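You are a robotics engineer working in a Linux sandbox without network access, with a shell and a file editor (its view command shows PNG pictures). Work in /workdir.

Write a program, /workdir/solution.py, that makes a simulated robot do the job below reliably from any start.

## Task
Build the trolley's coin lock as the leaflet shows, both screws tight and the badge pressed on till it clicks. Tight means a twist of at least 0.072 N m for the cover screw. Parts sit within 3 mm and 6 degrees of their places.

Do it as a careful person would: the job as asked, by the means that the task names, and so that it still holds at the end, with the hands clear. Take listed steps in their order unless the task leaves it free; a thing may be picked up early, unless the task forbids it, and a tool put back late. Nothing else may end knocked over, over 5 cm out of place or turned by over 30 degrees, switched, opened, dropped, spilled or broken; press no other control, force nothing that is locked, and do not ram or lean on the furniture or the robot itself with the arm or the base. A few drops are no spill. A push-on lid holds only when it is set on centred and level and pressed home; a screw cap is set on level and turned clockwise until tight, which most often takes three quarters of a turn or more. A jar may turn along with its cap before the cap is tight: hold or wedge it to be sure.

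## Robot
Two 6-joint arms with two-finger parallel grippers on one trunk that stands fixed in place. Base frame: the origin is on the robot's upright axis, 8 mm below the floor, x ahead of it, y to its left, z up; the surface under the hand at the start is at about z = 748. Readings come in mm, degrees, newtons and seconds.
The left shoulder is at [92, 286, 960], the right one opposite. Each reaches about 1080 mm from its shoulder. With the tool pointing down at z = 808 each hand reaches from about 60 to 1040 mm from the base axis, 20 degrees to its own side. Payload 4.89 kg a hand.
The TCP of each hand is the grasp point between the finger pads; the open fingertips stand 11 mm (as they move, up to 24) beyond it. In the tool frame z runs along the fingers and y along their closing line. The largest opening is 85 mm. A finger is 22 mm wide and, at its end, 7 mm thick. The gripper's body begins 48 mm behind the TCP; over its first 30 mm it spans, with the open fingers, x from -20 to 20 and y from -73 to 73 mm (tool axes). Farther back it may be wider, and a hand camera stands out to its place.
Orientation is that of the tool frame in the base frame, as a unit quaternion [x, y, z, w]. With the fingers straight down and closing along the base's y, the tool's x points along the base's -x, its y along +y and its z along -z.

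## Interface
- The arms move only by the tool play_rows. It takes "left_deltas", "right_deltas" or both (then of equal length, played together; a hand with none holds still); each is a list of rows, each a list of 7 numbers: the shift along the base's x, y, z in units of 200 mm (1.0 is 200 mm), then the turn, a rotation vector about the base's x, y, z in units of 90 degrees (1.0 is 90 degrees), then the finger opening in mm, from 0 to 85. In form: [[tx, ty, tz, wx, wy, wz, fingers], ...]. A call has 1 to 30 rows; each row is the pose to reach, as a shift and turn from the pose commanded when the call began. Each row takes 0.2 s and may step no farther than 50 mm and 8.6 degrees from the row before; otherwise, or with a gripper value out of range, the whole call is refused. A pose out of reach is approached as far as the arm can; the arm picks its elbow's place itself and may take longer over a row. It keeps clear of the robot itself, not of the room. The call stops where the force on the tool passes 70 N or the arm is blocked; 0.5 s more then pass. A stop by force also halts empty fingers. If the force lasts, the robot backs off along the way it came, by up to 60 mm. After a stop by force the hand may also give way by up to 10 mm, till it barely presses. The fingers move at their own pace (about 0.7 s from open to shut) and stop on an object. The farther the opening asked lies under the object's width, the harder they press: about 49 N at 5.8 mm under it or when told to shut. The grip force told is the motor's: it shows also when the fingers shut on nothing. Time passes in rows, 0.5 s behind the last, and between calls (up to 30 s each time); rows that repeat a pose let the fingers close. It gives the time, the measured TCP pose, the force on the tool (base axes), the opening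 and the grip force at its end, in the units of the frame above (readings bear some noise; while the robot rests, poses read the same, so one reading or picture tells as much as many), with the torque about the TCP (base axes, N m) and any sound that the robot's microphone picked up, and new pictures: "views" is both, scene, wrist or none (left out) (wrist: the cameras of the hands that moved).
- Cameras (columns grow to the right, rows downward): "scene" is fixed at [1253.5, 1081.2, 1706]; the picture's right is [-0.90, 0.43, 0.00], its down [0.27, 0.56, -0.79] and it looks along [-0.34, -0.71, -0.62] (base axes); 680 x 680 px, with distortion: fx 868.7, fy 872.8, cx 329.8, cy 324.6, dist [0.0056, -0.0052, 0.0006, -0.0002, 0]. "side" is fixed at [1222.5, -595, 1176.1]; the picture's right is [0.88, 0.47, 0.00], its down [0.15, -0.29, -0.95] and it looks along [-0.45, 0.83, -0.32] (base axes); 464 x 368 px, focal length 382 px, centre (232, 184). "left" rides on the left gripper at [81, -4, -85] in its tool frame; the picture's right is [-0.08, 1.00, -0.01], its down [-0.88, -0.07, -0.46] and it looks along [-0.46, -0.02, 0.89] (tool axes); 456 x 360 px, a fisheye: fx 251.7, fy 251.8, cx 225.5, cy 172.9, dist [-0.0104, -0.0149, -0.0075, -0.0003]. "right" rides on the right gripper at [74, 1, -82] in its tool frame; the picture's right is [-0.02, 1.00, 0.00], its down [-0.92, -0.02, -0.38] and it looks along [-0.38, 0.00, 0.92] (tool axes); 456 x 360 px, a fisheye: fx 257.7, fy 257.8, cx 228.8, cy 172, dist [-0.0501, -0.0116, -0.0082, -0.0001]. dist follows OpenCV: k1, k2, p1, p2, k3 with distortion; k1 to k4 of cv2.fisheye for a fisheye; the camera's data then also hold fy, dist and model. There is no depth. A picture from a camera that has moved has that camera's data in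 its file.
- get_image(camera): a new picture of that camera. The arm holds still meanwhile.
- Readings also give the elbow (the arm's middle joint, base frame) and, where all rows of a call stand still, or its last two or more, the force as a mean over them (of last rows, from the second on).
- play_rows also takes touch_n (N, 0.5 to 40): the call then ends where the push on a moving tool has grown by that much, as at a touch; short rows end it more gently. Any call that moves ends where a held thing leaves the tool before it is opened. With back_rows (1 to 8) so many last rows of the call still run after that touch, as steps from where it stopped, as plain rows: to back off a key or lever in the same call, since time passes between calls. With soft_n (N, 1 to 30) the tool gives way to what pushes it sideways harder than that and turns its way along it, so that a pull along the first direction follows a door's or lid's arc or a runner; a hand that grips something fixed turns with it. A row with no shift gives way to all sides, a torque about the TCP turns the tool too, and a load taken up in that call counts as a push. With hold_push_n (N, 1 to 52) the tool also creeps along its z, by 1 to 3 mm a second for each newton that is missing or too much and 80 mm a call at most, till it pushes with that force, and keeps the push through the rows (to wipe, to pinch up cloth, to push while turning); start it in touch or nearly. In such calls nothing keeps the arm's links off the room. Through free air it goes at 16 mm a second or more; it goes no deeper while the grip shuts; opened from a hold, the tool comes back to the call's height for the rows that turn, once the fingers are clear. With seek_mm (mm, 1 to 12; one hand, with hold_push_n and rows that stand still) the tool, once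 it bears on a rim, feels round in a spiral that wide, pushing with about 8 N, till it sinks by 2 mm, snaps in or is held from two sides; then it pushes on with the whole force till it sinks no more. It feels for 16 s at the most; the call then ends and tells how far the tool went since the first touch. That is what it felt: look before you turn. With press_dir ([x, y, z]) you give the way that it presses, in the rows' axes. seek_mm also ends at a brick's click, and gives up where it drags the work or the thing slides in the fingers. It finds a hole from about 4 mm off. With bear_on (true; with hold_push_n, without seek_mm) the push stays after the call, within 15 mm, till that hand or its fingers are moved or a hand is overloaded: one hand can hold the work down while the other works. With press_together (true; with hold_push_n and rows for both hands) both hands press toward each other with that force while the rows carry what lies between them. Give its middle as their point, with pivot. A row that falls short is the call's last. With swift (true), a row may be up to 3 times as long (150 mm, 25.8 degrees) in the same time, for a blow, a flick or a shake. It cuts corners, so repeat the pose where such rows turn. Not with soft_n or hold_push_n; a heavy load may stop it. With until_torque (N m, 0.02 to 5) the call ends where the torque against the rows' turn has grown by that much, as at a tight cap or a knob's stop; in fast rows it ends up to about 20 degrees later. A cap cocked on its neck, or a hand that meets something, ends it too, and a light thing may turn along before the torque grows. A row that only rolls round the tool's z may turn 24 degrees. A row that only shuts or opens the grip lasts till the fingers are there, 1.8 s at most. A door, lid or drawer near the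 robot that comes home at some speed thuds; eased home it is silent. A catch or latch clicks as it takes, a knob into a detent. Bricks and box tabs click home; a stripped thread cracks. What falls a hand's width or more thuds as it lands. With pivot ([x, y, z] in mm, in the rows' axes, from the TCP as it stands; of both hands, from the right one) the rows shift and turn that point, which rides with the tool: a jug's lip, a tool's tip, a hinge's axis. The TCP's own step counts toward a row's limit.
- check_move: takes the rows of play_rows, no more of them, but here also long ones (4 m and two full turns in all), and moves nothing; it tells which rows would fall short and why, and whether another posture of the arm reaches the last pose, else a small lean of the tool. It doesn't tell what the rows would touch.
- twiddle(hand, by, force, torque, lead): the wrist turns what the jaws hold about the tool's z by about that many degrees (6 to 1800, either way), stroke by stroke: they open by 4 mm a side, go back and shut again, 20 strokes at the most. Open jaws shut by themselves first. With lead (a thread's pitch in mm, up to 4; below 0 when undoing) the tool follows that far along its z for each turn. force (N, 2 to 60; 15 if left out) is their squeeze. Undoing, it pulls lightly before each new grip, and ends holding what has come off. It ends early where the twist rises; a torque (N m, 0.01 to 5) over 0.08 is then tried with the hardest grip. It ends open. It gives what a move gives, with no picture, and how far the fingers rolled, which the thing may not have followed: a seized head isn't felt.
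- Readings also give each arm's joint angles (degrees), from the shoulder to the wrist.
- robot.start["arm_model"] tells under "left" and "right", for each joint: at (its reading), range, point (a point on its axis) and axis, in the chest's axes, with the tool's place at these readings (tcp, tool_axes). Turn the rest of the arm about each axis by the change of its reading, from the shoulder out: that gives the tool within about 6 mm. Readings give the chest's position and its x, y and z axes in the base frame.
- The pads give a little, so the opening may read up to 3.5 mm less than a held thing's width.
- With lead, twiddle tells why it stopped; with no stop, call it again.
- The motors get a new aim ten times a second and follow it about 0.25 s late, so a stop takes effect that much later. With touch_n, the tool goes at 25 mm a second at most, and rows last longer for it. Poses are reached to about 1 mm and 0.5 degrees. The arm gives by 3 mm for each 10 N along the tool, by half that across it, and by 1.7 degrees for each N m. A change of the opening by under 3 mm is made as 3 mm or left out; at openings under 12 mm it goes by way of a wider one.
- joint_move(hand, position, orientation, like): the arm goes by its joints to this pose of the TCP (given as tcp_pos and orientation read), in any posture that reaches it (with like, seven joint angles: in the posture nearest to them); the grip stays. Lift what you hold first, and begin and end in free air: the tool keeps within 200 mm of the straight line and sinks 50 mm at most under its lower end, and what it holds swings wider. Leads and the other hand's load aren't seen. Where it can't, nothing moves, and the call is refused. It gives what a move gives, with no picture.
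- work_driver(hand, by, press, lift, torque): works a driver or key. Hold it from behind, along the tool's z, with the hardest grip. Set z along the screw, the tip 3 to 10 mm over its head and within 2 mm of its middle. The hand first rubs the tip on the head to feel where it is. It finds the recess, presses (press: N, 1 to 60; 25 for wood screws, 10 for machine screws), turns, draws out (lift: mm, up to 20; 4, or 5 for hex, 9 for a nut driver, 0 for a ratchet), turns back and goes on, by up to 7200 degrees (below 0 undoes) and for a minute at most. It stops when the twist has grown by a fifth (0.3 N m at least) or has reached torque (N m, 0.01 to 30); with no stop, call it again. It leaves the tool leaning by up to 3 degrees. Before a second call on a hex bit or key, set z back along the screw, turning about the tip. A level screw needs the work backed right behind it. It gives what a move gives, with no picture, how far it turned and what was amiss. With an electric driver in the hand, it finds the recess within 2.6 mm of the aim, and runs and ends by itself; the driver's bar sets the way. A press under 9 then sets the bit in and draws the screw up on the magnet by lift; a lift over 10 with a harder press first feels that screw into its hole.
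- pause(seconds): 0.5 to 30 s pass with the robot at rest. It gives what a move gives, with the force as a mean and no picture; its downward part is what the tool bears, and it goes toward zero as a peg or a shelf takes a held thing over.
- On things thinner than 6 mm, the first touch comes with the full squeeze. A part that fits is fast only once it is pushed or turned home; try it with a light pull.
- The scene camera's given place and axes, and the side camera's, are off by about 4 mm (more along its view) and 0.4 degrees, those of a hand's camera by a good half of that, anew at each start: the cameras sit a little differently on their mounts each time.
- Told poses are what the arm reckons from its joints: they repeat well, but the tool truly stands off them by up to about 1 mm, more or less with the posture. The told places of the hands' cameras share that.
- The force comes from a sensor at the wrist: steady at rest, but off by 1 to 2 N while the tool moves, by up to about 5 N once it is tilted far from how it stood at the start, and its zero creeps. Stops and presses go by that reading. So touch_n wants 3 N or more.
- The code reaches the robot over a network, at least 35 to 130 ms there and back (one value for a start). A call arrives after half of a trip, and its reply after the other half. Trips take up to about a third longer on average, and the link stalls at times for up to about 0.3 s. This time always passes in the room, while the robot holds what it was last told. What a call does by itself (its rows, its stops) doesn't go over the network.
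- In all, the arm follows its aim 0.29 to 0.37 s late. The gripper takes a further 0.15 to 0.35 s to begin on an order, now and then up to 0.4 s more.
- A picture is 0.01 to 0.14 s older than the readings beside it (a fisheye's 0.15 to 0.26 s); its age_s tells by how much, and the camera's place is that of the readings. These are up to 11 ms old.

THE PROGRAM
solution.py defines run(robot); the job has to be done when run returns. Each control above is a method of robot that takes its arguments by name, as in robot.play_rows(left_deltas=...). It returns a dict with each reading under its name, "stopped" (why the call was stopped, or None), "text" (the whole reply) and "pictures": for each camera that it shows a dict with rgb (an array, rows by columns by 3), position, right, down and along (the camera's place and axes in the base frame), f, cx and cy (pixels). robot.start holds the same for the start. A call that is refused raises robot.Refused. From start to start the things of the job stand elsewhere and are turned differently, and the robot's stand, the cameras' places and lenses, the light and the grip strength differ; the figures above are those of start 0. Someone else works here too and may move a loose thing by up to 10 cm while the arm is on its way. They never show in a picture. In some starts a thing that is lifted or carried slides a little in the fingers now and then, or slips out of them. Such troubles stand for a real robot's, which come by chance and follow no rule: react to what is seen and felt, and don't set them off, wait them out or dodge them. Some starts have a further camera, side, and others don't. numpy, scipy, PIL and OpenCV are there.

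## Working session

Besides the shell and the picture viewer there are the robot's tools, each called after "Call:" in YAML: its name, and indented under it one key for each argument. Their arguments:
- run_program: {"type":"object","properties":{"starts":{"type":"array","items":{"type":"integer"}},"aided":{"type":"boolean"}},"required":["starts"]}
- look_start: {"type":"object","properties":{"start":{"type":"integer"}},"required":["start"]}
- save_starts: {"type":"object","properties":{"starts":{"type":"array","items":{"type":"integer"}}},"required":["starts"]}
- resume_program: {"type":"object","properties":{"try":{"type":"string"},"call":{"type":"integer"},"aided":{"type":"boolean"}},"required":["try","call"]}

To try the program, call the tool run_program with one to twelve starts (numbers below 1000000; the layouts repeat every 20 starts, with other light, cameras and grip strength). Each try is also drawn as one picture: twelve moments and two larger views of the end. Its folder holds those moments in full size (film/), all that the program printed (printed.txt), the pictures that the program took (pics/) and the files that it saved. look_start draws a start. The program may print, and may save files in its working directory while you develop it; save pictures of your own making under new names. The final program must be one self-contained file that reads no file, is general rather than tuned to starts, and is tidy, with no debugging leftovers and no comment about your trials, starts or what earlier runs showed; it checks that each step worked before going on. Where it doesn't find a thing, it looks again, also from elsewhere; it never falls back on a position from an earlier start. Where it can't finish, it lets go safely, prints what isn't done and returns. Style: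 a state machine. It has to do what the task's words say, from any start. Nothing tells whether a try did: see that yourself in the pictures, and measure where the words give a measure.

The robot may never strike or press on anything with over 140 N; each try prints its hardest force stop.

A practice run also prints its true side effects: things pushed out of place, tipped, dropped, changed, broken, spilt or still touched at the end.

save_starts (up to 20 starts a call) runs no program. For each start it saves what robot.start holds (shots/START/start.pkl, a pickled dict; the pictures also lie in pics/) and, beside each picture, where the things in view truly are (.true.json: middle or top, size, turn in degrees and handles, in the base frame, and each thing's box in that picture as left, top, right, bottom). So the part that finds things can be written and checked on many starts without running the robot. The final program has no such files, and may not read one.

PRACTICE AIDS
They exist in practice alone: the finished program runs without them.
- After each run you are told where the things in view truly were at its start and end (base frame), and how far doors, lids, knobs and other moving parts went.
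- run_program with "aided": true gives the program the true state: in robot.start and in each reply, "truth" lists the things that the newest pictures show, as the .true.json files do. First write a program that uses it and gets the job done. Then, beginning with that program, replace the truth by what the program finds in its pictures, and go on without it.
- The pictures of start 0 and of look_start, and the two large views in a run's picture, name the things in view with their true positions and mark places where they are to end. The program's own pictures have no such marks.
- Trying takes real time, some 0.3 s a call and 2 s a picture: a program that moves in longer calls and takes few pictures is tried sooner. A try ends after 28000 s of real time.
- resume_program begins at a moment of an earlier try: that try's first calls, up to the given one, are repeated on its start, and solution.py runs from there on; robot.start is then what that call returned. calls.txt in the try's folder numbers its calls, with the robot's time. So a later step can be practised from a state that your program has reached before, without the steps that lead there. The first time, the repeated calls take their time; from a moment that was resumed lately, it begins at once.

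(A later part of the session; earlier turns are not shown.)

```bash
cd /workdir && cat src/k_hands.py src/g_arm.py
```

```text
# ---------------------------------------------------------------------------
# The two arms at the bench: one works while the other waits aside
# ---------------------------------------------------------------------------

PARKING = (480, 430, 1150, 0, 0, 0)
SURVEY = [((560, 380, 1150, 0, 0, 0), 85), ((700, 330, 1110, 0, 0, 0), 50), ((700, 120, 1110, 0, 0, 0), 20),
          ((780, 60, 1110, 120, 0, -8), 85), ((800, 150, 1110, 135, 0, -20), 85), ((820, 330, 1110, 150, 0, -20), 85),
          (PARKING, 85)]
HEADROOM = 38.0
ON_THE_RIM = 2.5


def own_side(arm, stance):
    """The tool pose for a stance that is given for the left arm."""
    return tool_poses(np.multiply(stance, (1, arm.side, 1, arm.side, arm.side, 1)))[0]


class Hands:
    """arm is the working one; it holds the part load, taken in some way, at the pose in_hand in its tool's frame."""

    def __init__(self, robot):
        readings = dict(robot.start)
        self.arms = [Arm(robot, hand, readings) for hand in ("left", "right")]
        self.arm, self.bench = self.arms[0], None
        self.load = self.in_hand = self.way = self.taken_at = self.hover = None

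    def survey(self, attempt):
        """Looks over the table with both hands, sets their cameras right, and finds the things."""
        views, aside = {arm: [] for arm in self.arms}, shift(*-around(35, 60)[attempt])
        for arm in self.arms:
            arm.move(shift(z=max(0, PARKING[2] - arm.aim[2, 3])) @ arm.aim)
            arm.move(own_side(arm, PARKING))
        for arm in self.arms:
            for stance, arm.opening in SURVEY:
                arm.move(aside @ own_side(arm, stance))
                views[arm].append(arm.look())
            arm.correct(best_of([camera_shift(views[arm][:3])], "pair of finger pads"), views[arm])
        all_views = sum(views.values(), [])
        housing = find_housing(all_views)
        for arm in self.arms:
            turns = [camera_turn(HOUSING, housing, views[arm], guess) for guess in around(0.4)]
            arm.correct(arm.correction @ best_of(turns, "housing"), views[arm])
        self.bench = Bench(housing, all_views)
        self.bench.measure_housing([self.look_at(housing[:3, 3])])

    def use(self, arm):
        if arm is not self.arm:
            self.park()
            self.arm = arm

    def park(self):
        self.go(own_side(self.arm, PARKING))

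    def balls(self):
        """Balls that cover the working gripper and its load."""
        balls = [self.arm.balls()]
        if self.load:
            points = self.load.kind.shape.points
            balls.append(np.insert(carry(self.in_hand, points[::1 + len(points) // 60]), 3, 2.0, 1))
        return np.concatenate(balls)

    def rise(self):
        """Goes straight back up to the height from which the tool last went down among the things."""
        if self.hover is not None:
            self.arm.move(shift(z=self.hover - self.arm.aim[2, 3]) @ self.arm.aim, step=12)
        self.hover = None

    def go(self, pose):
        self.rise()
        route = find_route(self.arm.linkage, self.arm.aim, pose, self.balls(), self.bench.obstacles(headroom=HEADROOM))
        if route is None:
            self.arm.linkage.shunned.append(pose)
            raise Trouble(f"the {self.arm.hand} arm has no clear route")
        self.arm.follow(route)

    def hover_over(self, way, height=HOVER):
        """Goes over the start of a way with the fingers opened for it. Returns the view from there."""
        arm = self.arm
        if clearances(arm.linkage, arm.aim, arm.balls(way.opening), self.bench.obstacles())[0] > 2:
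            arm.grip(way.opening)
        self.go(shift(z=height) @ way.start @ way.grasp)
        if way.opening != arm.opening:
            arm.grip(way.opening)
        return arm.look()

    def viewpoint(self, target, distance=185.0, like=None):
        arm = self.arm
        return find_viewpoint(arm.linkage, arm.mount[:3, 3], target, distance, arm.aim if like is None else like,
                              self.balls(), self.bench.obstacles(headroom=HEADROOM), self.bench.rig())

    def look_at(self, target, distance=185.0, like=None):
        pose = self.viewpoint(target, distance, like)
        if pose is None:
            raise Trouble(f"the {self.arm.hand} camera can't get near enough")
        self.go(pose)
        return self.arm.look()

    def look_around(self, spot, radius, distance):
        """Views of a spot from three sides, by the nearer arm."""
        self.use(min(self.arms, key=lambda arm: norm(arm.linkage.base - spot) - 100 * (arm is self.arm)))
        targets = [spot + [x, y, 0] for x, y in disc(0, 0, -2 * radius, 3)]
        return [self.look_at(target, distance) for target in targets if self.viewpoint(target, distance) is not None]

    def take(self, part, way):
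        """Goes down from the hover over a part, grips it and lifts it."""
        arm, tool, self.hover = self.arm, way.start @ way.grasp, self.arm.aim[2, 3]
        arm.move(shift(z=self.hover - tool[2, 3] - 8) @ tool)
        if not arm.feel(shift(z=5) @ tool, 7, step=4):
            arm.feel(shift(z=-2 * part.tipped) @ tool, 5)
        if arm.tool[2, 3] - tool[2, 3] < 3:
            arm.grip(way.hold.width - way.hold.squeeze)
        if not max(1.2, way.hold.width - 5) < arm.width < way.opening - PICK_PLAY + 2.5 or arm.reading("finger_force") < 5:
            arm.grip(way.opening)
            if part.kind is not SCREWDRIVER:
                part.known = False
                arm.linkage.shunned.append(tool)
            raise Trouble(f"the {part.kind.name} wasn't gripped")
        x, _, z = (inverse(tool) @ arm.tool)[:3, 3]
        self.way = replace(way, grasp=way.grasp @ shift(x, 0, z))
        self.load, self.in_hand, self.taken_at, part.known = part, inverse(self.way.grasp), arm.tool, False
        try:
            self.rise()
        except Blocked:
            self.let_down()
            raise

    def drag(self, part, way):
        """Reaches in over a part from the way's goal, bears lightly on its top and draws it out."""
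        arm, start, end = self.arm, way.start @ way.grasp, way.goal @ way.grasp
        self.hover_over(replace(way, start=way.goal))
        self.hover = arm.aim[2, 3]
        arm.move(shift(z=DRAG_HOVER) @ end, step=12)
        arm.feel(shift(z=DRAG_HOVER) @ start, 7, step=4)
        arm.feel(shift(z=-DRAG_HOVER) @ start)
        pull = (end - arm.aim)[:2, 3]
        arm.play([shift(*pull * min(k / 24, 1)) @ arm.aim for k in range(1, 27)], hold_push_n=4, press_dir=[0, 0, -1])
        part.pose = way.goal
        self.rise()

    def measure_load(self, view):
        """Finds how far the load has sunk or turned between the fingers."""
        kind, point = self.load.kind, self.way.hold.point
        frame = level(*view.tool[:3, 3], math.degrees(math.atan2(-view.tool[0, 1], view.tool[1, 1])))
        gripped = inverse(frame) @ view.tool @ inverse(self.way.grasp)
        swing = min(6, 150 / kind.shape.radius)
        moves = [(0, 0, -sink, 0, pitch, 0) for sink in (0, 2.5, 5) for pitch in (0, -swing, swing)]
        moves += [(0, 0, 0, side * kind.sway, 0, side * swing) for side in SIDES]
        shows = np.less(kind.blur, UNSEEN)
        guesses = [nudged(gripped, move, point) for move in np.unique(np.array(moves) * shows, axis=0)]
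        spread = np.where(shows, (0.15, 0.15, 2, max(0.3, kind.sway), swing / 3, swing / 3), 0.1)
        pose, support = best_fit(kind.shape, guesses, [view.within(frame)], spread, pivot=point)
        if support > CONVINCING:
            change = np.r_[carry(pose, point) - carry(gripped, point), rotation_of(pose @ inverse(gripped))]
            self.in_hand = inverse(view.tool) @ frame @ nudged(gripped, change * (np.abs(change) > kind.blur), point)

    def bring(self, goal, height=HOVER):
        """Carries the load to a height over a goal, and looks how it hangs. Returns that view."""
        self.go(shift(z=height) @ goal @ self.way.grasp)
        self.hover = self.arm.aim[2, 3]
        view = self.arm.look()
        self.measure_load(view)
        return view

    def can_hold_at(self, goal):
        """Whether the load, as it hangs now, can be held at a goal."""
        tool, crates = goal @ inverse(self.in_hand), self.bench.obstacles()
        return (norm(rotation_of(self.in_hand @ self.way.grasp)) < 20
                and clearances(self.arm.linkage, tool, self.arm.balls(), crates)[0] > -4)

    def lower(self, tool, start):
        """Lowers the tool toward a pose from a height over it, till it touches. Returns how far it stays above."""
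        self.arm.move(shift(z=start) @ tool, step=12)
        self.arm.feel(shift(z=-2) @ tool)
        return self.arm.tool[2, 3] - tool[2, 3]

    def nest(self, goal):
        """Lowers the load into a pocket, feeling round for it where it lands on the rim."""
        kind = self.load.kind
        if self.lower(goal @ inverse(self.in_hand), kind.entry + 7) > ON_THE_RIM:
            felt = self.arm.rest(3, hold_push_n=10, seek_mm=3)
            self.arm.ease()
            if not felt and (self.arm.tool @ self.in_hand - goal)[2, 3] > ON_THE_RIM:
                raise Trouble(f"the {kind.name} didn't go in")

    def thread(self, goal, entry, attempt):
        """Lowers the load onto a pin or into an opening that begins at some height; where it misses, it tries round about."""
        tool, radius, rim = goal @ inverse(self.in_hand), min(1.2 + attempt % 3, entry / 2), entry + 1.3
        for offset in [(0, 0), *disc(0, 0, 2 * radius, round(4 * radius)), (0, 0)]:
            height = self.lower(shift(*tool[:2, :2] @ offset) @ tool, max(entry + 7, 15))
            rim = np.clip(height, rim, entry + 3)
            if height < rim - 2 * entry / 3:
                return
            self.arm.move(shift(z=4) @ self.arm.aim)
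        raise Trouble(f"the {self.load.kind.name} didn't go in")

    def release(self):
        part, arm = self.load, self.arm
        part.pose, part.known, self.load = arm.tool @ self.in_hand, True, None
        width = max(self.way.hold.width, arm.width - 1)
        arm.grip(max(width + RELEASE_PLAY, LEAST_OPENING) if part.kind is not SCREWDRIVER else self.way.opening)
        self.rise()

    def let_down(self):
        """Leaves the load on whatever is straight below it."""
        self.hover = self.hover or self.arm.aim[2, 3]
        self.arm.feel(shift(z=self.bench.table - self.arm.aim[2, 3]) @ self.arm.aim, 6, step=3)
        self.release()

    def lose_load(self):
        """Notes that the load has slipped out where the tool is now."""
        if self.load:
            self.load.pose, self.load = self.arm.tool @ self.in_hand, None
# ---------------------------------------------------------------------------
# Driving one arm
# ---------------------------------------------------------------------------

ROWS_PER_CALL = 30
ROW_STEP = 42.0
ROW_TURN = 8.0
BRUSHING = 16.0


class Trouble(Exception):
    """A step didn't work out."""


class Slipped(Trouble):
    """The held thing has left the fingers."""


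class Blocked(Trouble):
    """The arm has met something on its way."""


def gripper_crates(opening):
    """Boxes, as corners in the tool's frame, of what the hand's camera sees of its own gripper."""
    gap, tip = opening / 2, fingertip(opening)
    finger = [((-11.7, gap - 0.3, tip - 39), (11.7, gap + 8.5, tip + 0.8)),
              ((-9, gap, tip - 39), (9, gap + 15, tip - 3)),
              ((-21, gap - 3, -75), (21, gap + 33, tip - 36)), ((-21, 0, -110), (21, 76, -46))]
    return [(np.multiply(low, (1, side, 1)), np.multiply(high, (1, side, 1))) for low, high in finger for side in SIDES]


def camera_shift(views):
    """How far a hand's camera sits off its told place, judged by the finger pads, and the support for that."""
    of_pad = [view.within(view.tool @ shift(0, side * (view.width / 2 + 3.55), fingertip(view.width)) @ turn(x=90))
              for view in views for side in SIDES]
    for view in of_pad:
        view.blinds = []
    guesses = [shift(*offset) for offset in itertools.product((-3, 0, 3), repeat=3)]
    pose, support = best_fit(PAD, guesses, of_pad, (4, 4, 4, 0.01, 0.01, 0.01))
    return shift(*-pose[:3, 3] @ of_pad[0].pose[:3, :3]), support


def camera_turn(shape, guess, views, guessed_turn):
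    """How a hand's camera has to be turned about its TCP for all its views to agree on a thing's pose, and the support."""
    pivot, values = (inverse(views[0].pose) @ views[0].tool)[:3, 3], np.r_[np.zeros(6), guessed_turn, 0]

    def turn_at(trial):
        return nudged(np.eye(4), [0, 0, 0, *trial[6:]], pivot)

    def seen_at(view, trial):
        return view.pose @ inverse(view.pose @ turn_at(trial)) @ nudged(guess, trial)

    def errors_at(trial):
        return np.concatenate([match.errors(seen_at(match.view, trial)) for match in matches])

    for reach in (4, 3, 2, 1.5, 1.5):
        matches = [EdgeMatch(view, shape, seen_at(view, values), reach) for view in views]
        weights = np.concatenate([match.share * match.strength for match in matches])
        values = settle(errors_at, values, np.array([4, 4, 4, 0.01, 0.01, 2, 0.1, 0.1, 0.1]), weights, 0.7 * reach)
    return turn_at(values), support_of(matches, errors_at(values))


def poses_along(stances, step):
    """The tool poses, one for each row, that lead through the stances in straight legs and come to rest at each."""
    poses = []
    for start, end in zip(stances, stances[1:]):
        way = end - start
        count = 1 + int(1.5 * max(norm(way[:3]) / step, (abs(way[3]) + norm(way[4:])) / ROW_TURN))
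        parts = np.r_[np.arange(1, count + 1) / count, 1]
        poses += list(tool_poses(start + np.outer(parts**2 * (3 - 2 * parts), way)))
    return poses


class Arm:
    """One arm with its gripper and camera. readings is shared by both arms and holds the newest reply."""

    def __init__(self, robot, hand, readings):
        self.robot, self.hand, self.readings = robot, hand, readings
        self.linkage = Linkage(readings["arm_model"][hand], np.array(readings["chest position"], float))
        self.aim, self.opening = self.tool, WIDEST
        self.mount = inverse(self.tool) @ View(self.picture()).told
        self.side = np.sign(self.linkage.base[1])
        self.correction, self.sounds = np.eye(4), ""

    def reading(self, name):
        return np.array(self.readings[f"{self.hand}_{name}"], float)

    @property
    def tool(self):
        pose = shift(*self.reading("tcp_pos"))
        pose[:3, :3] = Rotation.from_quat(self.reading("orientation")).as_matrix()
        return pose

    @property
    def width(self):
        return float(np.clip(self.reading("grip_width"), 0, WIDEST))

    def balls(self, opening=None):
        return gripper_balls(self.width if opening is None else opening, self.mount[:3, 3])

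    def call(self, control, **arguments):
        """Runs a control of the robot. Returns why it stopped, or an empty text."""
        reply = getattr(self.robot, control)(**arguments)
        self.readings.update(reply)
        self.sounds += str(reply.get("heard") or "")
        stopped = reply["stopped"] or ""
        if "left the tool" in stopped:
            self.aim = self.tool
            raise Slipped(f"what the {self.hand} hand held slipped out")
        return stopped

    def play(self, poses, **options):
        """Plays tool poses as rows. Returns why the arm fell short of the last one, or an empty text."""
        if norm(self.aim[:3, 3] - self.tool[:3, 3]) > 6:
            self.aim = self.tool
        for first in range(0, len(poses), ROWS_PER_CALL):
            chunk, back = poses[first:first + ROWS_PER_CALL], inverse(self.aim)
            rows = [np.r_[(pose[:3, 3] - self.aim[:3, 3]) / 200, rotation_of(pose @ back) / 90, self.opening].tolist()
                    for pose in chunk]
            stopped = self.call("play_rows", **{f"{self.hand}_deltas": rows}, **options)
            stopped = stopped or "it leant on something" * ("leant on" in self.readings["text"])
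            cramped = "out of reach" in self.readings["text"]
            self.aim = self.tool if stopped or cramped or "hold_push_n" in options else chunk[-1]
            if stopped or cramped and norm(self.aim[:3, 3] - chunk[-1][:3, 3]) > 4:
                return stopped or "out of reach"
        return ""

    def rest(self, rows=2, **options):
        return self.play([self.aim] * rows, **options)

    def grip(self, opening):
        self.opening = float(np.clip(opening, 0, WIDEST))
        self.rest(3)

    def ease(self):
        """Takes off a push that is left on the tool."""
        if norm(self.reading("force")) > 6:
            self.rest(8, hold_push_n=3, soft_n=2)

    def follow(self, stances, step=ROW_STEP):
        """Goes through the stances. Where it meets something, it backs off the way it came."""
        poses = poses_along(stances, step)
        short = self.play(poses + poses[-1:])
        if short or norm(self.reading("force")) > BRUSHING:
            self.linkage.shunned.append(self.tool)
            reached = np.argmin([norm((pose - self.tool)[:3] @ [100, 0, 100, 1]) for pose in poses])
            self.play(poses_along([self.linkage.stance(pose) for pose in (self.tool, poses[max(reached - 4, 0)])], 12))
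            raise Blocked(f"the {self.hand} arm was stopped ({short or 'it touches something'})")
        miss = inverse(self.aim) @ self.tool
        if norm(miss[:3, 3]) > 1.4 or norm(rotation_of(miss)) > 1:
            wanted, self.aim = self.aim, self.tool
            self.play([wanted] * 3)

    def move(self, pose, step=ROW_STEP):
        self.follow([self.linkage.stance(self.aim), self.linkage.stance(pose)], step)

    def feel(self, pose, force=4.0, step=1.5):
        """Creeps straight toward the place of a pose. Tells whether the tool met something on the way."""
        start, way = self.aim, pose[:3, 3] - self.aim[:3, 3]
        count = 1 + int(norm(way) / step)
        stopped = self.play([shift(*way * k / count) @ start for k in range(1, count + 1)], touch_n=force)
        if "row's line" in stopped:
            self.aim = shift(*unit(way) * (unit(way) @ (self.tool - start)[:3, 3])) @ start
        return bool(stopped)

    def picture(self):
        return self.robot.get_image(camera=self.hand)["pictures"][self.hand]

    def correct(self, correction, views):
        """Takes up a correction of the camera's place, also for views already taken."""
        self.correction = correction
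        for view in views:
            view.pose = view.told @ correction

    def look(self):
        view = View(self.picture(), self.correction, [crate(self.tool, *ends) for ends in gripper_crates(self.width)])
        view.tool, view.width = self.tool, self.width
        return view
```

```bash
cd /workdir && cat src/_head.py src/a_geometry.py src/b_shapes.py src/c_kinematics.py
```

```text
"""Builds the trolley's coin lock: seats its parts in the leaflet's order, tightens both screws and presses the badge on.

Things are found by fitting their edges to the pictures of the hand cameras, and seated by touch.
The class Job at the end is the state machine; all that stands before it serves its states.
"""

import contextlib
import copy
import functools
import itertools
import math
from dataclasses import dataclass, field, replace

import cv2
import numpy as np
from scipy import fft, ndimage
from scipy.sparse.csgraph import dijkstra
from scipy.spatial import cKDTree
from scipy.spatial.transform import Rotation
# ---------------------------------------------------------------------------
# Poses: 4 x 4 matrices, in mm and degrees
# ---------------------------------------------------------------------------


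def shift(x=0.0, y=0.0, z=0.0):
    pose = np.eye(4)
    pose[:3, 3] = x, y, z
    return pose


def turn(x=0.0, y=0.0, z=0.0):
    """The pose that turns by the rotation vector (x, y, z)."""
    pose = np.eye(4)
    pose[:3, :3] = cv2.Rodrigues(np.radians([float(x), float(y), float(z)]))[0]
    return pose


def level(x, y, z, yaw):
    return shift(x, y, z) @ turn(z=yaw)


def inverse(pose):
    result = np.eye(4)
    result[:3, :3] = pose[:3, :3].T
    result[:3, 3] = -pose[:3, 3] @ pose[:3, :3]
    return result


def carry(pose, points):
    """Points given in the pose's frame, in the frame that the pose is given in."""
    return np.asarray(points, float) @ pose[:3, :3].T + pose[:3, 3]


def rotation_of(pose):
    return Rotation.from_matrix(pose[:3, :3]).as_rotvec(degrees=True)


def yaw_of(pose):
    return math.degrees(math.atan2(pose[1, 0] - pose[0, 1], pose[0, 0] + pose[1, 1]))


def tilt_of(pose):
    return math.degrees(math.acos(min(1.0, max(-1.0, pose[2, 2]))))


def upright(pose, point=(0, 0, 0)):
    """The pose set upright about a point of its own."""
    return level(*carry(pose, point), yaw_of(pose)) @ shift(*np.negative(point))


def wrap(angle, period=360.0):
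    return (angle + period / 2) % period - period / 2


def norm(vectors):
    return np.linalg.norm(vectors, axis=-1)


def unit(vectors):
    vectors = np.asarray(vectors, float)
    return vectors / np.maximum(norm(vectors), 1e-12)[..., None]


DOWN = turn(y=180)


def tool_poses(stances):
    """The tool poses for rows of x, y, z, yaw and lean: pointing down, turned, then leant by a level rotation vector."""
    stances = np.asarray(stances, float).reshape(-1, 6)
    nothing = np.zeros(len(stances))
    leans, yaws = np.c_[stances[:, 4:], nothing], np.c_[nothing, nothing, stances[:, 3]]
    poses = np.tile(np.eye(4), (len(stances), 1, 1))
    poses[:, :3, :3] = (Rotation.from_rotvec(leans, degrees=True) * Rotation.from_rotvec(yaws, degrees=True)).as_matrix()
    poses[:, :3, 3] = stances[:, :3]
    return poses @ DOWN


def lean_of(tool):
    """The level rotation vector that leans a tool away from pointing down."""
    axis = tool[:3, 2]
    return unit([axis[1], -axis[0]]) * math.degrees(math.atan2(math.hypot(*axis[:2]), -axis[2]))
# ---------------------------------------------------------------------------
# Shapes: upright prisms that are added or cut away, and their edges
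# ---------------------------------------------------------------------------


def box(x0, x1, y0, y1):
    x0, x1, y0, y1 = min(x0, x1), max(x0, x1), min(y0, y1), max(y0, y1)
    return np.array([[x0, y0], [x1, y0], [x1, y1], [x0, y1]], float)


def oblong(x, y, length, width):
    return box(x - length / 2, x + length / 2, y - width / 2, y + width / 2)


def disc(x, y, diameter, corners=24):
    angles = np.arange(corners) * 2 * np.pi / corners
    return np.stack([np.cos(angles), np.sin(angles)], 1) * diameter / 2 + [x, y]


def around(*radii):
    """The origin, and points in rings about it."""
    return np.concatenate([[(0, 0)], *(disc(0, 0, 2 * radius, 4 + 6 * ring) for ring, radius in enumerate(radii))])


def solid(outline, low, high):
    return np.asarray(outline, float), low, high, True


def hollow(outline, low, high):
    return np.asarray(outline, float), low, high, False


def outline_edges(outline, z):
    ring = np.c_[outline, np.full(len(outline), z)]
    return np.stack([ring, np.roll(ring, -1, 0)], 1)


def side_normals(outline):
    sides = np.roll(outline, -1, 0) - outline
    return unit(np.c_[sides[:, 1], -sides[:, 0], np.zeros(len(sides))])


def wireframe(prisms, marks):
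    """All edges as pairs of ends, with the normals of the two faces that meet there."""
    ends, faces = [], []
    for outline, low, high, _ in prisms:
        sides = side_normals(outline)
        up = np.tile([0.0, 0.0, 1.0], (len(outline), 1))
        bottom, top = outline_edges(outline, low), outline_edges(outline, high)
        ends += [bottom, top, np.stack([bottom[:, 0], top[:, 0]], 1)]
        faces += [np.stack(pair, 1) for pair in ((sides, -up), (sides, up), (np.roll(sides, 1, 0), sides))]
    for outline, z in marks:
        ends.append(outline_edges(np.asarray(outline, float), z))
        faces.append(np.tile([0.0, 0.0, 1.0], (len(outline), 2, 1)))
    return np.concatenate(ends), np.concatenate(faces)


class Shape:
    """A rigid thing made of convex upright prisms; marks are outlines printed on a top face.

    tint is its colour on the colour wheel, with grey in the middle and pure red at (1, 0);
    a vivid shape has it all over, and a rotund one is shaded so that only its tint tells its outline.
    bevel is the radius to which its edges are rounded.
    """

    def __init__(self, prisms, marks=(), tint=(0.03, 0.06), vivid=False, rotund=False, bevel=0.0, spacing=1.5, cell=0.25):
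        self.prisms, self.tint, self.vivid, self.rotund = prisms, np.array(tint, float), vivid, rotund
        self.bevel, self.cell = bevel, cell
        self.corners = np.concatenate([outline_edges(o, z)[:, 0] for o, *zs, adds in prisms if adds for z in zs])
        self.low, self.high = self.corners.min(0), self.corners.max(0)
        self.middle, self.radius = (self.low + self.high) / 2, norm(self.high - self.low) / 2
        self._map_heights()
        self._sample_edges(*wireframe(prisms, marks), spacing)

    @staticmethod
    def _within(outline, points):
        normals = side_normals(outline)[:, :2]
        return (points[..., :2] @ normals.T <= (outline * normals).sum(1)).all(-1)

    def _map_heights(self):
        spans = [np.arange(self.low[i] - self.cell / 2, self.high[i] + self.cell, self.cell) for i in (0, 1)]
        grid = np.stack(np.meshgrid(*spans, indexing="ij"), -1)
        self.floor, self.roof = np.full(grid.shape[:2], 1e6), np.full(grid.shape[:2], -1e6)
        for outline, low, high, adds in self.prisms:
            here = self._within(outline, grid)
            if adds:
                self.floor[here] = np.minimum(self.floor[here], low)
                self.roof[here] = np.maximum(self.roof[here], high)
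            else:
                from_above, from_below = here & (self.roof <= high), here & (self.floor >= low)
                self.roof[from_above] = np.minimum(self.roof[from_above], low)
                self.floor[from_below] = np.maximum(self.floor[from_below], high)
        x, y, low, high = np.dstack([grid, self.floor, self.roof])[self.roof > self.floor].T
        points = np.stack([x, y, low + (high - low) * np.resize([0.9, 0.75, 0.6], len(x))], 1)
        inner = points[self.holds(points[:, None] + np.insert(around(1.8), 2, 0, 1)).all(1)]
        self.core = inner[np.linspace(0, len(inner) - 1, 60).astype(int)]

    def _holds_exactly(self, points):
        inside = np.zeros(points.shape[:-1], bool)
        for outline, low, high, adds in self.prisms:
            inside[self._within(outline, points) & (points[..., 2] > low) & (points[..., 2] < high)] = adds
        return inside

    def _sample_edges(self, ends, faces, spacing):
        """Keeps the stretches of the wireframe that are true creases, limbs of round faces, or print."""
        counts = np.maximum(1, np.round(norm(ends[:, 1] - ends[:, 0]) / spacing)).astype(int)
        edge = np.repeat(np.arange(len(ends)), counts)
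        part = np.concatenate([(np.arange(n) + 0.5) / n for n in counts])[:, None]
        points = ends[edge, 0] * (1 - part) + ends[edge, 1] * part
        first, second = faces[edge, 0], faces[edge, 1]
        bend = (first * second).sum(1)
        printed, smooth = bend > 0.9999, (bend > 0.8) & (bend <= 0.9999)
        probes = np.stack([unit(a * first + b * second) for a in (1, -1) for b in (1, -1)], 1)
        filled = self._holds_exactly(points[:, None] + 0.05 * probes)
        keep = printed | np.where(smooth, filled[:, 0] != filled[:, 3], filled.sum(1) % 2 == 1)
        outward = np.where(printed[:, None], first, unit((probes * ~filled[..., None]).sum(1)))
        self.edge, self.part, self.points = edge[keep], part[keep], points[keep]
        self.rounded = ((filled.sum(1) == 1) & (bend < 0.5))[keep]
        self.tangents = unit(ends[:, 1] - ends[:, 0])[self.edge]
        self.faces, self.smooth, self.printed, self.outward = faces[self.edge], smooth[keep], printed[keep], outward[keep]

    def resting(self, up):
        """The pose in which the shape lies on the plane z = 0 with a direction of its own pointing up."""
        x, y, z = unit(up)
        pose = turn(*unit([y + 1e-9, -x]) * math.degrees(math.acos(z)))
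        return shift(z=-carry(pose, self.corners)[:, 2].min()) @ pose

    def holds(self, points):
        """Which points, given in the shape's own frame, lie in its material."""
        cells = np.floor((points[..., :2] - self.low[:2]) / self.cell).astype(int) + 1
        i, j = (np.clip(cells[..., k], 0, self.roof.shape[k] - 1) for k in (0, 1))
        return (points[..., 2] > self.floor[i, j]) & (points[..., 2] < self.roof[i, j])

    def hides(self, points, eye):
        """Which points the shape hides from an eye; all in the shape's own frame."""
        rays = unit(eye - points) + 1e-9
        near, far = (self.low - points) / rays, (self.high - points) / rays
        enter = np.maximum(np.minimum(near, far).max(1), 0)
        leave = np.minimum(np.maximum(near, far).min(1), norm(eye - points))
        hidden = leave > enter
        steps = enter[hidden, None] + (leave - enter)[hidden, None] * np.linspace(0.02, 0.99, 32) ** 1.5
        hidden[hidden] = self.holds(points[hidden, None] + steps[..., None] * rays[hidden, None]).any(1)
        return hidden

    def seen_from(self, eye):
        """The indices of the edge points that show from an eye in the shape's own frame."""
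        facing = np.einsum("nki,ni->nk", self.faces, eye - self.points)
        shown = np.flatnonzero(~self.smooth | (facing[:, 0] * facing[:, 1] < 0))
        return shown[~self.hides(self.points[shown] + 1.2 * self.cell * self.outward[shown], eye)]

    def as_seen(self, index, eye):
        """Where these edge points show from an eye, once the edges are rounded."""
        points, outward = self.points[index], self.outward[index]
        limb = unit(np.cross(self.tangents[index], eye - points))
        lean = (limb * outward).sum(1, keepdims=True)
        normals = np.where(np.abs(lean) > math.sqrt(0.5), np.sign(lean) * limb, outward)
        return points + self.bevel * self.rounded[index, None] * (normals - math.sqrt(2) * outward)
# ---------------------------------------------------------------------------
# An arm's kinematics and the room that it takes up
# ---------------------------------------------------------------------------


class Linkage:
    """Closed-form kinematics of one arm with its elbow up, from the robot's own arm model.

    shunned are tool poses at which the arm has met something, or to which it found no route.
    """

    JOINTS = [0, 1, 3, 4, 5, 6]

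    def __init__(self, model, chest):
        points, axes = np.array(model["point"]), np.array(model["axis"])
        across = axes[1]
        self.base = points[0] + chest
        self.offsets = (points[[1, 3, 6]] - points[0]) @ across
        flat = points - np.outer(points @ across, across)
        self.upper, self.fore = norm(flat[3] - flat[1]), norm(flat[4] - flat[3])
        out = (points[6] - points[5]) @ axes[5]
        self.wrist = abs(out)
        self.hand = norm(np.array(model["tcp"]) - points[5] - out * axes[5])
        self.signs = np.sign([axes[0, 2], axes[6] @ np.array(model["tool_axes"])[2]])
        self.limits = np.array(model["range"])[self.JOINTS]
        self.shunned = []

    def solve(self, tools):
        """For N tool poses: the reach to spare (mm), the joint angles, and balls that cover the links."""
        tools = np.asarray(tools).reshape(-1, 4, 4)
        along = tools[:, :3, 2]
        hub = tools[:, :3, 3] - self.hand * along - self.base
        radius = np.maximum(norm(hub[:, :2]), abs(self.offsets[2]) + 1)
        heading = np.arctan2(hub[:, 1], hub[:, 0]) - np.arcsin(self.offsets[2] / radius)
        out = np.stack([np.cos(heading), np.sin(heading), 0 * heading], 1)
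        across = np.stack([-np.sin(heading), np.cos(heading), 0 * heading], 1)
        link = unit(np.cross(along, across))
        wrist = hub - self.wrist * link
        far, high = (wrist * out).sum(1), wrist[:, 2]
        span = np.hypot(far, high)
        bend = np.arccos(np.clip((span**2 - self.upper**2 - self.fore**2) / (2 * self.upper * self.fore), -1, 1))
        lift = np.arctan2(far, high) - np.arctan2(self.fore * np.sin(bend), self.upper + self.fore * np.cos(bend))
        pitch = np.arctan2(link[:, 2], (link * out).sum(1))
        swing = np.arccos(np.clip((along * across).sum(1) * np.sign(self.offsets[2]), -1, 1))
        roll = np.arctan2((link * tools[:, :3, 1]).sum(1), -(link * tools[:, :3, 0]).sum(1))
        joints = np.degrees(
            np.stack([heading * self.signs[0], lift, bend, lift + bend + pitch, swing, roll * self.signs[1]], 1))
        to_limit = np.minimum(joints - self.limits[:, 0], self.limits[:, 1] - joints).min(1)
        spare = np.minimum(self.upper + self.fore - span, 4 * to_limit)

        elbow = self.upper * (out * np.sin(lift)[:, None] + np.outer(np.cos(lift), [0, 0, 1]))
        first, second, third = (offset * across for offset in self.offsets)
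        side = np.sign(self.offsets[2]) * across
        tip = elbow + (wrist - third - elbow) * (1 + 13 / self.fore)
        bars = [(first + 0.5 * elbow, first + elbow, 10, 76), (first + elbow - 24 * side, first + elbow + 24 * side, 2, 64),
                (elbow + 0.5 * first, elbow + second, 3, 58), (elbow + second, tip + second, 16, 59),
                (wrist - third + second, wrist, 5, 48), (wrist - 4 * link, hub, 5, 58),
                (hub + 25 * along, hub + 120 * along, 5, 46)]
        centres = np.concatenate([np.linspace(a, b, n, axis=1) for a, b, n, _ in bars], 1) + self.base
        radii = np.concatenate([[r] * n for _, _, n, r in bars])
        return spare, joints, centres, radii

    def stance(self, tool):
        """A tool pose as a row for tool_poses, with the yaw counted the way that the wrist turns to it."""
        lean, joints = lean_of(tool), self.solve(tool)[1][0]
        rough = joints[0] * self.signs[0] - joints[5] * self.signs[1]
        return np.r_[tool[:3, 3], rough + wrap(yaw_of(turn(*-lean) @ tool @ DOWN) - rough), lean]
```

```bash
cd /workdir && cat src/d_view.py src/d_vsearch.py
```

```text
# ---------------------------------------------------------------------------
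# Pictures, and fitting a shape's edges to them
# ---------------------------------------------------------------------------

COLOUR_WHEEL = np.array([[1, 0], [-0.5, 0.866], [-0.5, -0.866]])
SLOPE_GAIN = 32


class View:
    """One picture with its camera. blinds are the crates that may stand before the lens."""

    def __init__(self, picture, correction=np.eye(4), blinds=()):
        self.rgb = np.asarray(picture["rgb"], np.uint8)
        self.told = shift(*picture["position"])
        left, _, right = np.linalg.svd(np.array([picture[axis] for axis in ("right", "down", "along")], float).T)
        self.told[:3, :3] = left @ right
        self.pose = self.told @ correction
        self.focal = np.array([picture["f"], picture.get("fy", picture["f"])], float)
        self.centre = np.array([picture["cx"], picture["cy"]], float)
        self.fisheye = picture.get("model") == "fisheye"
        self.dist = np.r_[picture.get("dist", []), np.zeros(5)][:5]
        self.blinds = list(blinds)
        smooth = cv2.GaussianBlur(self.rgb.astype(np.float32), (0, 0), 0.5)
        self.slopes = [np.int16(cv2.Scharr(smooth, -1, *order)) for order in ((1, 0), (0, 1))]

    @property
    def eye(self):
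        return self.pose[:3, 3]

    def within(self, frame):
        """The same picture, with its camera given in another frame."""
        other = copy.copy(self)
        other.pose, other.blinds = inverse(frame) @ self.pose, [(into @ frame, half) for into, half in self.blinds]
        return other

    def project(self, points, pose=None):
        local = carry(inverse(self.pose if pose is None else pose), points)
        k = self.dist
        if self.fisheye:
            radius = np.maximum(np.hypot(local[..., 0], local[..., 1]), 1e-9)
            angle = np.minimum(np.arctan2(radius, local[..., 2]), 1.3)
            square = angle * angle
            bent = angle * (1 + square * (k[0] + square * (k[1] + square * (k[2] + square * k[3]))))
            return local[..., :2] * (bent / radius)[..., None] * self.focal + self.centre
        depth = np.maximum(local[..., 2], 1e-6)
        x, y = np.clip(local[..., 0] / depth, -1.2, 1.2), np.clip(local[..., 1] / depth, -1.2, 1.2)
        square = x * x + y * y
        gain = 1 + square * (k[0] + square * (k[1] + square * k[4]))
        bent = [x * gain + 2 * k[2] * x * y + k[3] * (square + 2 * x * x),
                y * gain + 2 * k[3] * x * y + k[2] * (square + 2 * y * y)]
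        return np.stack(bent, -1) * self.focal + self.centre

    def covers(self, pixels, margin=3):
        """Which pixels lie in the picture and, for a fisheye, in its lit circle."""
        size = np.array(self.rgb.shape[1::-1])
        inside = ((pixels > margin) & (pixels < size - 1 - margin)).all(-1)
        return inside & (norm(pixels - self.centre) < 0.51 * size[0] - margin) if self.fisheye else inside

    def sees(self, points, blinds=()):
        """Which points lie in the picture with nothing known in front of them."""
        seen = self.covers(self.project(points))
        seen[seen] = ~hidden_by([*self.blinds, *blinds], self.eye, points[seen])
        return seen

    def colours(self, points):
        return sample(self.rgb, self.project(points)).astype(np.float32)


def hidden_by(crates, eyes, points):
    """Which lines of sight pass through a crate."""
    hidden = np.zeros(np.broadcast(eyes, points).shape[:-1], bool)
    for into, half in crates:
        eye = carry(into, eyes)
        rays = carry(into, points) - eye + 1e-9
        near, far = (-half - eye) / rays, (half - eye) / rays
        hidden |= np.maximum(np.minimum(near, far).max(-1), 0) < np.minimum(np.maximum(near, far).min(-1), 1)
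    return hidden


def sample(image, pixels, way=cv2.INTER_LINEAR):
    flat = np.asarray(pixels, np.float32).reshape(-1, 2)
    rows = np.concatenate([flat, np.zeros((512 - len(flat) % 512, 2), np.float32)]).reshape(-1, 512, 2)
    values = cv2.remap(image, rows, None, way, borderMode=cv2.BORDER_REPLICATE)
    return values.reshape(-1, *image.shape[2:])[:len(flat)].reshape(*np.shape(pixels)[:-1], *image.shape[2:])


def tones(colours):
    """Colours as their tint, a point on the colour wheel, and the logarithm of their brightness."""
    brightness = colours.max(-1, keepdims=True) + 5.0
    return np.concatenate([colours @ COLOUR_WHEEL / brightness, np.log(brightness)], -1)


def resemblance(shape, colours):
    """How well colours go with a shape's own, also where a gleam or a blur pales it, from 0 to 1."""
    tints = tones(colours)[..., :2]
    depth = np.clip(tints @ shape.tint / (shape.tint @ shape.tint), 0.65, 1.2)
    return 1 / (1 + (norm(tints - depth[..., None] * shape.tint) / 0.23) ** 6)


class EdgeMatch:
    """Where a picture shows an edge next to each visible edge point of a shape."""

    def __init__(self, view, shape, pose, reach, blinds=()):
        eye = carry(inverse(pose), view.eye)
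        index = shape.seen_from(eye)
        self.index = index[view.sees(carry(pose, shape.points[index]), blinds)]
        self.view, self.points = view, shape.as_seen(self.index, eye)
        pixels = view.project(carry(pose, self.points))
        along = view.project(carry(pose, self.points + 0.1 * shape.tangents[self.index])) - pixels
        scale = view.focal[0] / norm(carry(pose, shape.middle) - view.eye)
        length = np.minimum(norm(along) / (0.1 * scale), 1.0)
        along = unit(along)
        self.normals = np.stack([-along[:, 1], along[:, 0]], 1)

        steps = np.arange(-reach - 0.5, reach + 0.6, 0.5)
        line = pixels[:, None] + steps[:, None] * self.normals[:, None]
        patch = line[None] + np.array([-1.0, 0.0, 1.0])[:, None, None, None] * along[:, None]
        channels = np.insert(2 * COLOUR_WHEEL, 2, 1 / 6, 1) if shape.rotund else np.eye(3)
        dx, dy = (sample(slope, patch, cv2.INTER_CUBIC).mean(0) @ channels / SLOPE_GAIN for slope in view.slopes)
        across = norm(dx * self.normals[:, None, :1] + dy * self.normals[:, None, 1:])
        lengthwise = norm(dx * along[:, None, :1] + dy * along[:, None, 1:])
        inner = across[:, 1:-1]
        peaks = (inner >= across[:, :-2]) & (inner > across[:, 2:]) & (inner > 1.5 * lengthwise[:, 1:-1])
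        if shape.vivid:
            peaks = peaks * self._backed(shape, pose, line[:, 1:-1])
        appeal = peaks * inner / (inner + 12) * np.exp(-0.5 * (steps[1:-1] / (0.8 * reach)) ** 2)
        rows, best = np.arange(len(pixels)), appeal.argmax(1)
        before, top, after = (across[rows, best + k] for k in range(3))
        offset = steps[best + 1] + 0.25 * (before - after) / np.minimum(before - 2 * top + after, -1e-6)
        self.found = pixels + np.clip(offset, -reach - 1, reach + 1)[:, None] * self.normals
        self.strength = peaks[rows, best] * top**4 / (top**4 + 4.0**4)
        self.share = length * np.where(self._crowded(pixels, along), 0.25, 1.0)

    def _backed(self, shape, pose, line):
        """How far the shape's own colour shows on the inner side of each place at which an edge is sought."""
        outer, inner = (self.view.project(carry(pose, self.points + side * shape.outward[self.index])) for side in (1, -1))
        inward = np.sign(((inner - outer) * self.normals).sum(1, keepdims=True)) * self.normals
        return np.maximum(shape.printed[self.index, None], resemblance(shape, sample(self.view.rgb, line + 2 * inward[:, None])))

    def _crowded(self, pixels, along):
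        """Points whose edge blurs into a neighbouring parallel one."""
        crowded = np.zeros(len(pixels), bool)
        a, b = cKDTree(pixels).query_pairs(3.2, output_type="ndarray").T
        apart = np.abs(((pixels[a] - pixels[b]) * self.normals[a]).sum(1))
        close = (np.abs((along[a] * along[b]).sum(1)) > 0.98) & (apart > 0.5) & (apart < 2.6)
        crowded[a[close]] = crowded[b[close]] = True
        return crowded

    def errors(self, pose, camera=None):
        return ((self.view.project(carry(pose, self.points), camera) - self.found) * self.normals).sum(1)


def settle(errors_at, values, spread, weights, scale):
    """Robust least squares on pixel errors, with the values held near zero by their spread."""
    errors = errors_at(values)
    slopes = np.stack([(errors_at(values + step) - errors) / 0.01 for step in 0.01 * np.eye(len(values))], 1)
    stiffness, change = 1 / np.square(spread), np.zeros(len(values))
    for _ in range(5):
        trust = weights / (1 + ((errors + slopes @ change) / scale) ** 2) ** 2
        change = -np.linalg.solve((slopes.T * trust) @ slopes + np.diag(stiffness),
                                  slopes.T @ (trust * errors) + stiffness * values)
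    return values + change


def nudged(pose, values, centre=(0, 0, 0)):
    """The pose shifted along, and turned about, the base's axes through a point of its own."""
    about = shift(*carry(pose, centre))
    return shift(*values[:3]) @ about @ turn(*values[3:6]) @ inverse(about) @ pose


def support_of(matches, errors):
    """The share of the expected edges that the pictures show where they should be."""
    share = np.concatenate([match.share for match in matches])
    strength = np.concatenate([match.strength for match in matches])
    return float((share * strength * np.exp(-0.5 * (errors / 0.8) ** 2)).sum() / (share.sum() + 2))


def fit(shape, guess, views, spread, reaches=(4, 3, 2, 1.5), blinds=(), pivot=None):
    """Moves a guessed pose onto the edges in the views. Returns the pose and its support (0 to 1).

    spread tells how freely it shifts along the base's axes and turns about them, through its pivot or middle.
    """
    values, pose_at = np.zeros(6), functools.partial(nudged, guess, centre=shape.middle if pivot is None else pivot)

    def errors_at(trial):
        pose = pose_at(trial)
        return np.concatenate([match.errors(pose) for match in matches])

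    for reach in reaches:
        matches = [EdgeMatch(view, shape, pose_at(values), reach, blinds) for view in views]
        weights = np.concatenate([match.share * match.strength for match in matches])
        values = settle(errors_at, values, np.asarray(spread, float), weights, 0.7 * reach)
    return pose_at(values), support_of(matches, errors_at(values))


def best_fit(shape, guesses, views, spread, blinds=(), pivot=None):
    """Fits from the most promising of several guesses."""
    rough = [fit(shape, guess, views, spread, (5, 3), blinds, pivot) for guess in guesses]
    return fit(shape, max(rough, key=lambda result: result[1])[0], views, spread, blinds=blinds, pivot=pivot)
# ---------------------------------------------------------------------------
# Searching pictures for a shape
# ---------------------------------------------------------------------------

ON_TABLE = (3, 3, 0.01, 0.01, 0.01, 5)
CUBE_RIM = np.concatenate([np.linspace(a, b, 10) for a, b in outline_edges(box(-1, 1, -1, 1), 1)])
CUBE_FACES = np.array([np.roll(CUBE_RIM * side, axis, 1) for axis in range(3) for side in (1, -1)])


def open_pixels(view, crates):
    """Which pixels of a view show neither its own gripper nor one of the crates."""
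    mask = view.covers(np.indices(view.rgb.shape[1::-1]).T).astype(np.uint8, order="C")
    for into, half in [*view.blinds, *crates]:
        for face in view.project(carry(inverse(into), CUBE_FACES * half)):
            cv2.fillPoly(mask, [np.round(face).astype(np.int32)], 0)
    return cv2.erode(mask, np.ones((3, 3)))


def nearest_views(views, points, crates=(), count=3):
    """The views that show most of the points, from closest by."""
    merits = [view.sees(points, crates).mean() ** 2 / norm(view.eye - points.mean(0)) for view in views]
    return [views[i] for i in np.argsort(merits)[::-1][:count] if merits[i] > 0.55 * max(merits)]


def likeness(shape, pose, views, crates=()):
    """How well the colour at a pose goes with the shape's own, from 0 to 1."""
    points = carry(pose, shape.core)
    colours = np.concatenate([view.colours(points[view.sees(points, crates)]) for view in views] + [np.zeros((0, 3))])
    return resemblance(shape, np.median(colours, 0)) if len(colours) else 0.0


def prominence(shape, pose, views, crates=()):
    """How clearly the shape's outline stands out from what is round it, on its faintest side, from 0 to 1."""
    contrasts, sides, weight = [], [], (10, 10, 0 if shape.vivid else 4)
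    for view in views:
        eye = carry(inverse(pose), view.eye)
        index = shape.seen_from(eye)
        points = shape.as_seen(index, eye)
        out = unit(np.cross(shape.tangents[index], eye - points))
        out *= np.sign((out * shape.outward[index]).sum(1, keepdims=True))
        outer, inner = (points + pixels * norm(eye) / view.focal[0] * out for pixels in (2, -2))
        rim = ~shape.hides(outer + 2 * shape.radius * unit(outer - eye), eye) & view.sees(carry(pose, points), crates)
        outer, inner = (tones(view.colours(carry(pose, spots[rim]))) for spots in (outer, inner))
        contrasts += list(np.minimum(norm((inner - outer) * weight), 1) ** 2)
        sides += list(out[rim])
    if not sides:
        return 0.0
    alike = np.maximum(np.inner(sides, sides), 0.01) ** 4
    return min(1.0, np.quantile(alike @ contrasts / alike.sum(1), 0.1) / 0.75)


class Sweep:
    """The level edges that some views show over a patch of the table, leaving out what the crates cover."""

    def __init__(self, views, middle, half, cell, crates=()):
        self.views, self.cell, self.crates, self.spectra = views, cell, crates, {}
        counts = [fft.next_fast_len(int(2 * h / cell)) for h in np.broadcast_to(half, 2)]
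        self.grid = (np.moveaxis(np.indices(counts), 0, -1) - np.divide(counts, 2)) * cell + middle[:2]
        self.tensors = []
        for view in views:
            dx, dy = np.float32(view.slopes) / SLOPE_GAIN
            tensor = np.stack([dx * dx, dx * dy, dy * dy], -1).sum(2)
            tensor /= tensor[..., :1] + tensor[..., 2:] + 50
            self.tensors.append(np.float16(np.insert(tensor, 3, 1, -1) * open_pixels(view, crates)[..., None]))

    def spectrum(self, z):
        """The Fourier transform of the edges at a height, each given by twice the angle of its normal."""
        if z not in self.spectra:
            edges, weights = 0, 0.05
            for view, tensor in zip(self.views, self.tensors):
                pixels = view.project(np.insert(self.grid, 2, z, -1)).astype(np.float32)
                (xu, yu), (xv, yv) = (np.moveaxis(slope, -1, 0) for slope in np.gradient(pixels, axis=(0, 1)))
                xx, xy, yy, shown = np.moveaxis(cv2.remap(np.float32(tensor), pixels, None, cv2.INTER_LINEAR), -1, 0)
                x, y, weight = xu + 1j * xv, yu + 1j * yv, np.abs(xu * yv - xv * yu)
                doubled = xx * x * x + 2 * xy * x * y + yy * y * y
                edges, weights = edges + doubled * (weight * (xx + yy) / (np.abs(doubled) + 1e-6)), weights + weight * shown
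            self.spectra[z] = fft.fft2(edges / weights)
        return self.spectra[z]

    def guesses(self, shape, rest, yaws, count):
        """Scored poses at which the shape's upper edges show; rest gives its height and the face that it lies on."""
        eyes = carry(inverse(rest), [(x, y, 5000) for x, y in [(20, 30), *disc(0, 0, 3000, 5)]])
        above, *around = [shape.seen_from(eye) for eye in eyes]
        index = np.union1d(above[shape.smooth[above]], functools.reduce(np.intersect1d, around))
        index = index[np.abs(shape.tangents[index] @ rest[2, :3]) < 0.3]
        rest = shift(*-carry(rest, shape.middle)[:2]) @ rest
        points, tangents = carry(rest, shape.points[index]), shape.tangents[index] @ rest[:2, :3].T @ [1, 1j]
        heights = np.round(points[:, 2] / (2 * self.cell)) * 2 * self.cell
        best, best_yaw = np.zeros((2, *self.grid.shape[:2]))
        for yaw in np.arange(*yaws, min(12, 150 * self.cell / shape.radius)):
            cells, product = np.round(carry(turn(z=yaw), points)[:, :2] / self.cell).astype(int), 0
            for z in np.unique(heights):
                stamp = np.zeros(best.shape, np.complex64)
                np.add.at(stamp, tuple(cells[heights == z].T), -(tangents[heights == z] * 1j ** (yaw / 90)) ** 2)
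                product = product + self.spectrum(z) * fft.fft2(stamp).conj()
            scores = fft.ifft2(product).real / len(points)
            best, best_yaw = np.maximum(best, scores), np.where(scores > best, yaw, best_yaw)
        peaks = sorted(zip(*np.nonzero((best == ndimage.maximum_filter(best, 7)) & (best > 0.1))), key=lambda at: -best[at])
        return [(level(*self.grid[at], 0, best_yaw[at]) @ rest, best[at]) for at in peaks[:count]]

    def find(self, shape, rest, yaws=(0, 360), spread=ON_TABLE, count=4):
        """Fitted poses of the shape with their merits (0 to 1), the best first."""
        hopes, found = [], []
        for pose, score in self.guesses(shape, rest, yaws, 10 * count):
            views = nearest_views(self.views, carry(pose, shape.core), self.crates)
            hopes.append((score * likeness(shape, pose, views, self.crates), pose, views))
        for hope, pose, views in sorted(hopes, key=lambda entry: -entry[0])[:count]:
            if hope > 0.05:
                turned = [nudged(pose, (0, 0, 0, 0, 0, yaw), shape.middle) for yaw in np.arange(0, yaws[1] - yaws[0], 90)]
                pose, support = best_fit(shape, turned, views, spread, self.crates)
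                if gaps_to(self.crates, carry(pose, shape.core)[None], 0)[0] > 0:
                    found.append((pose, support * likeness(shape, pose, views, self.crates)))
        return sorted(found, key=lambda entry: -entry[1])
```

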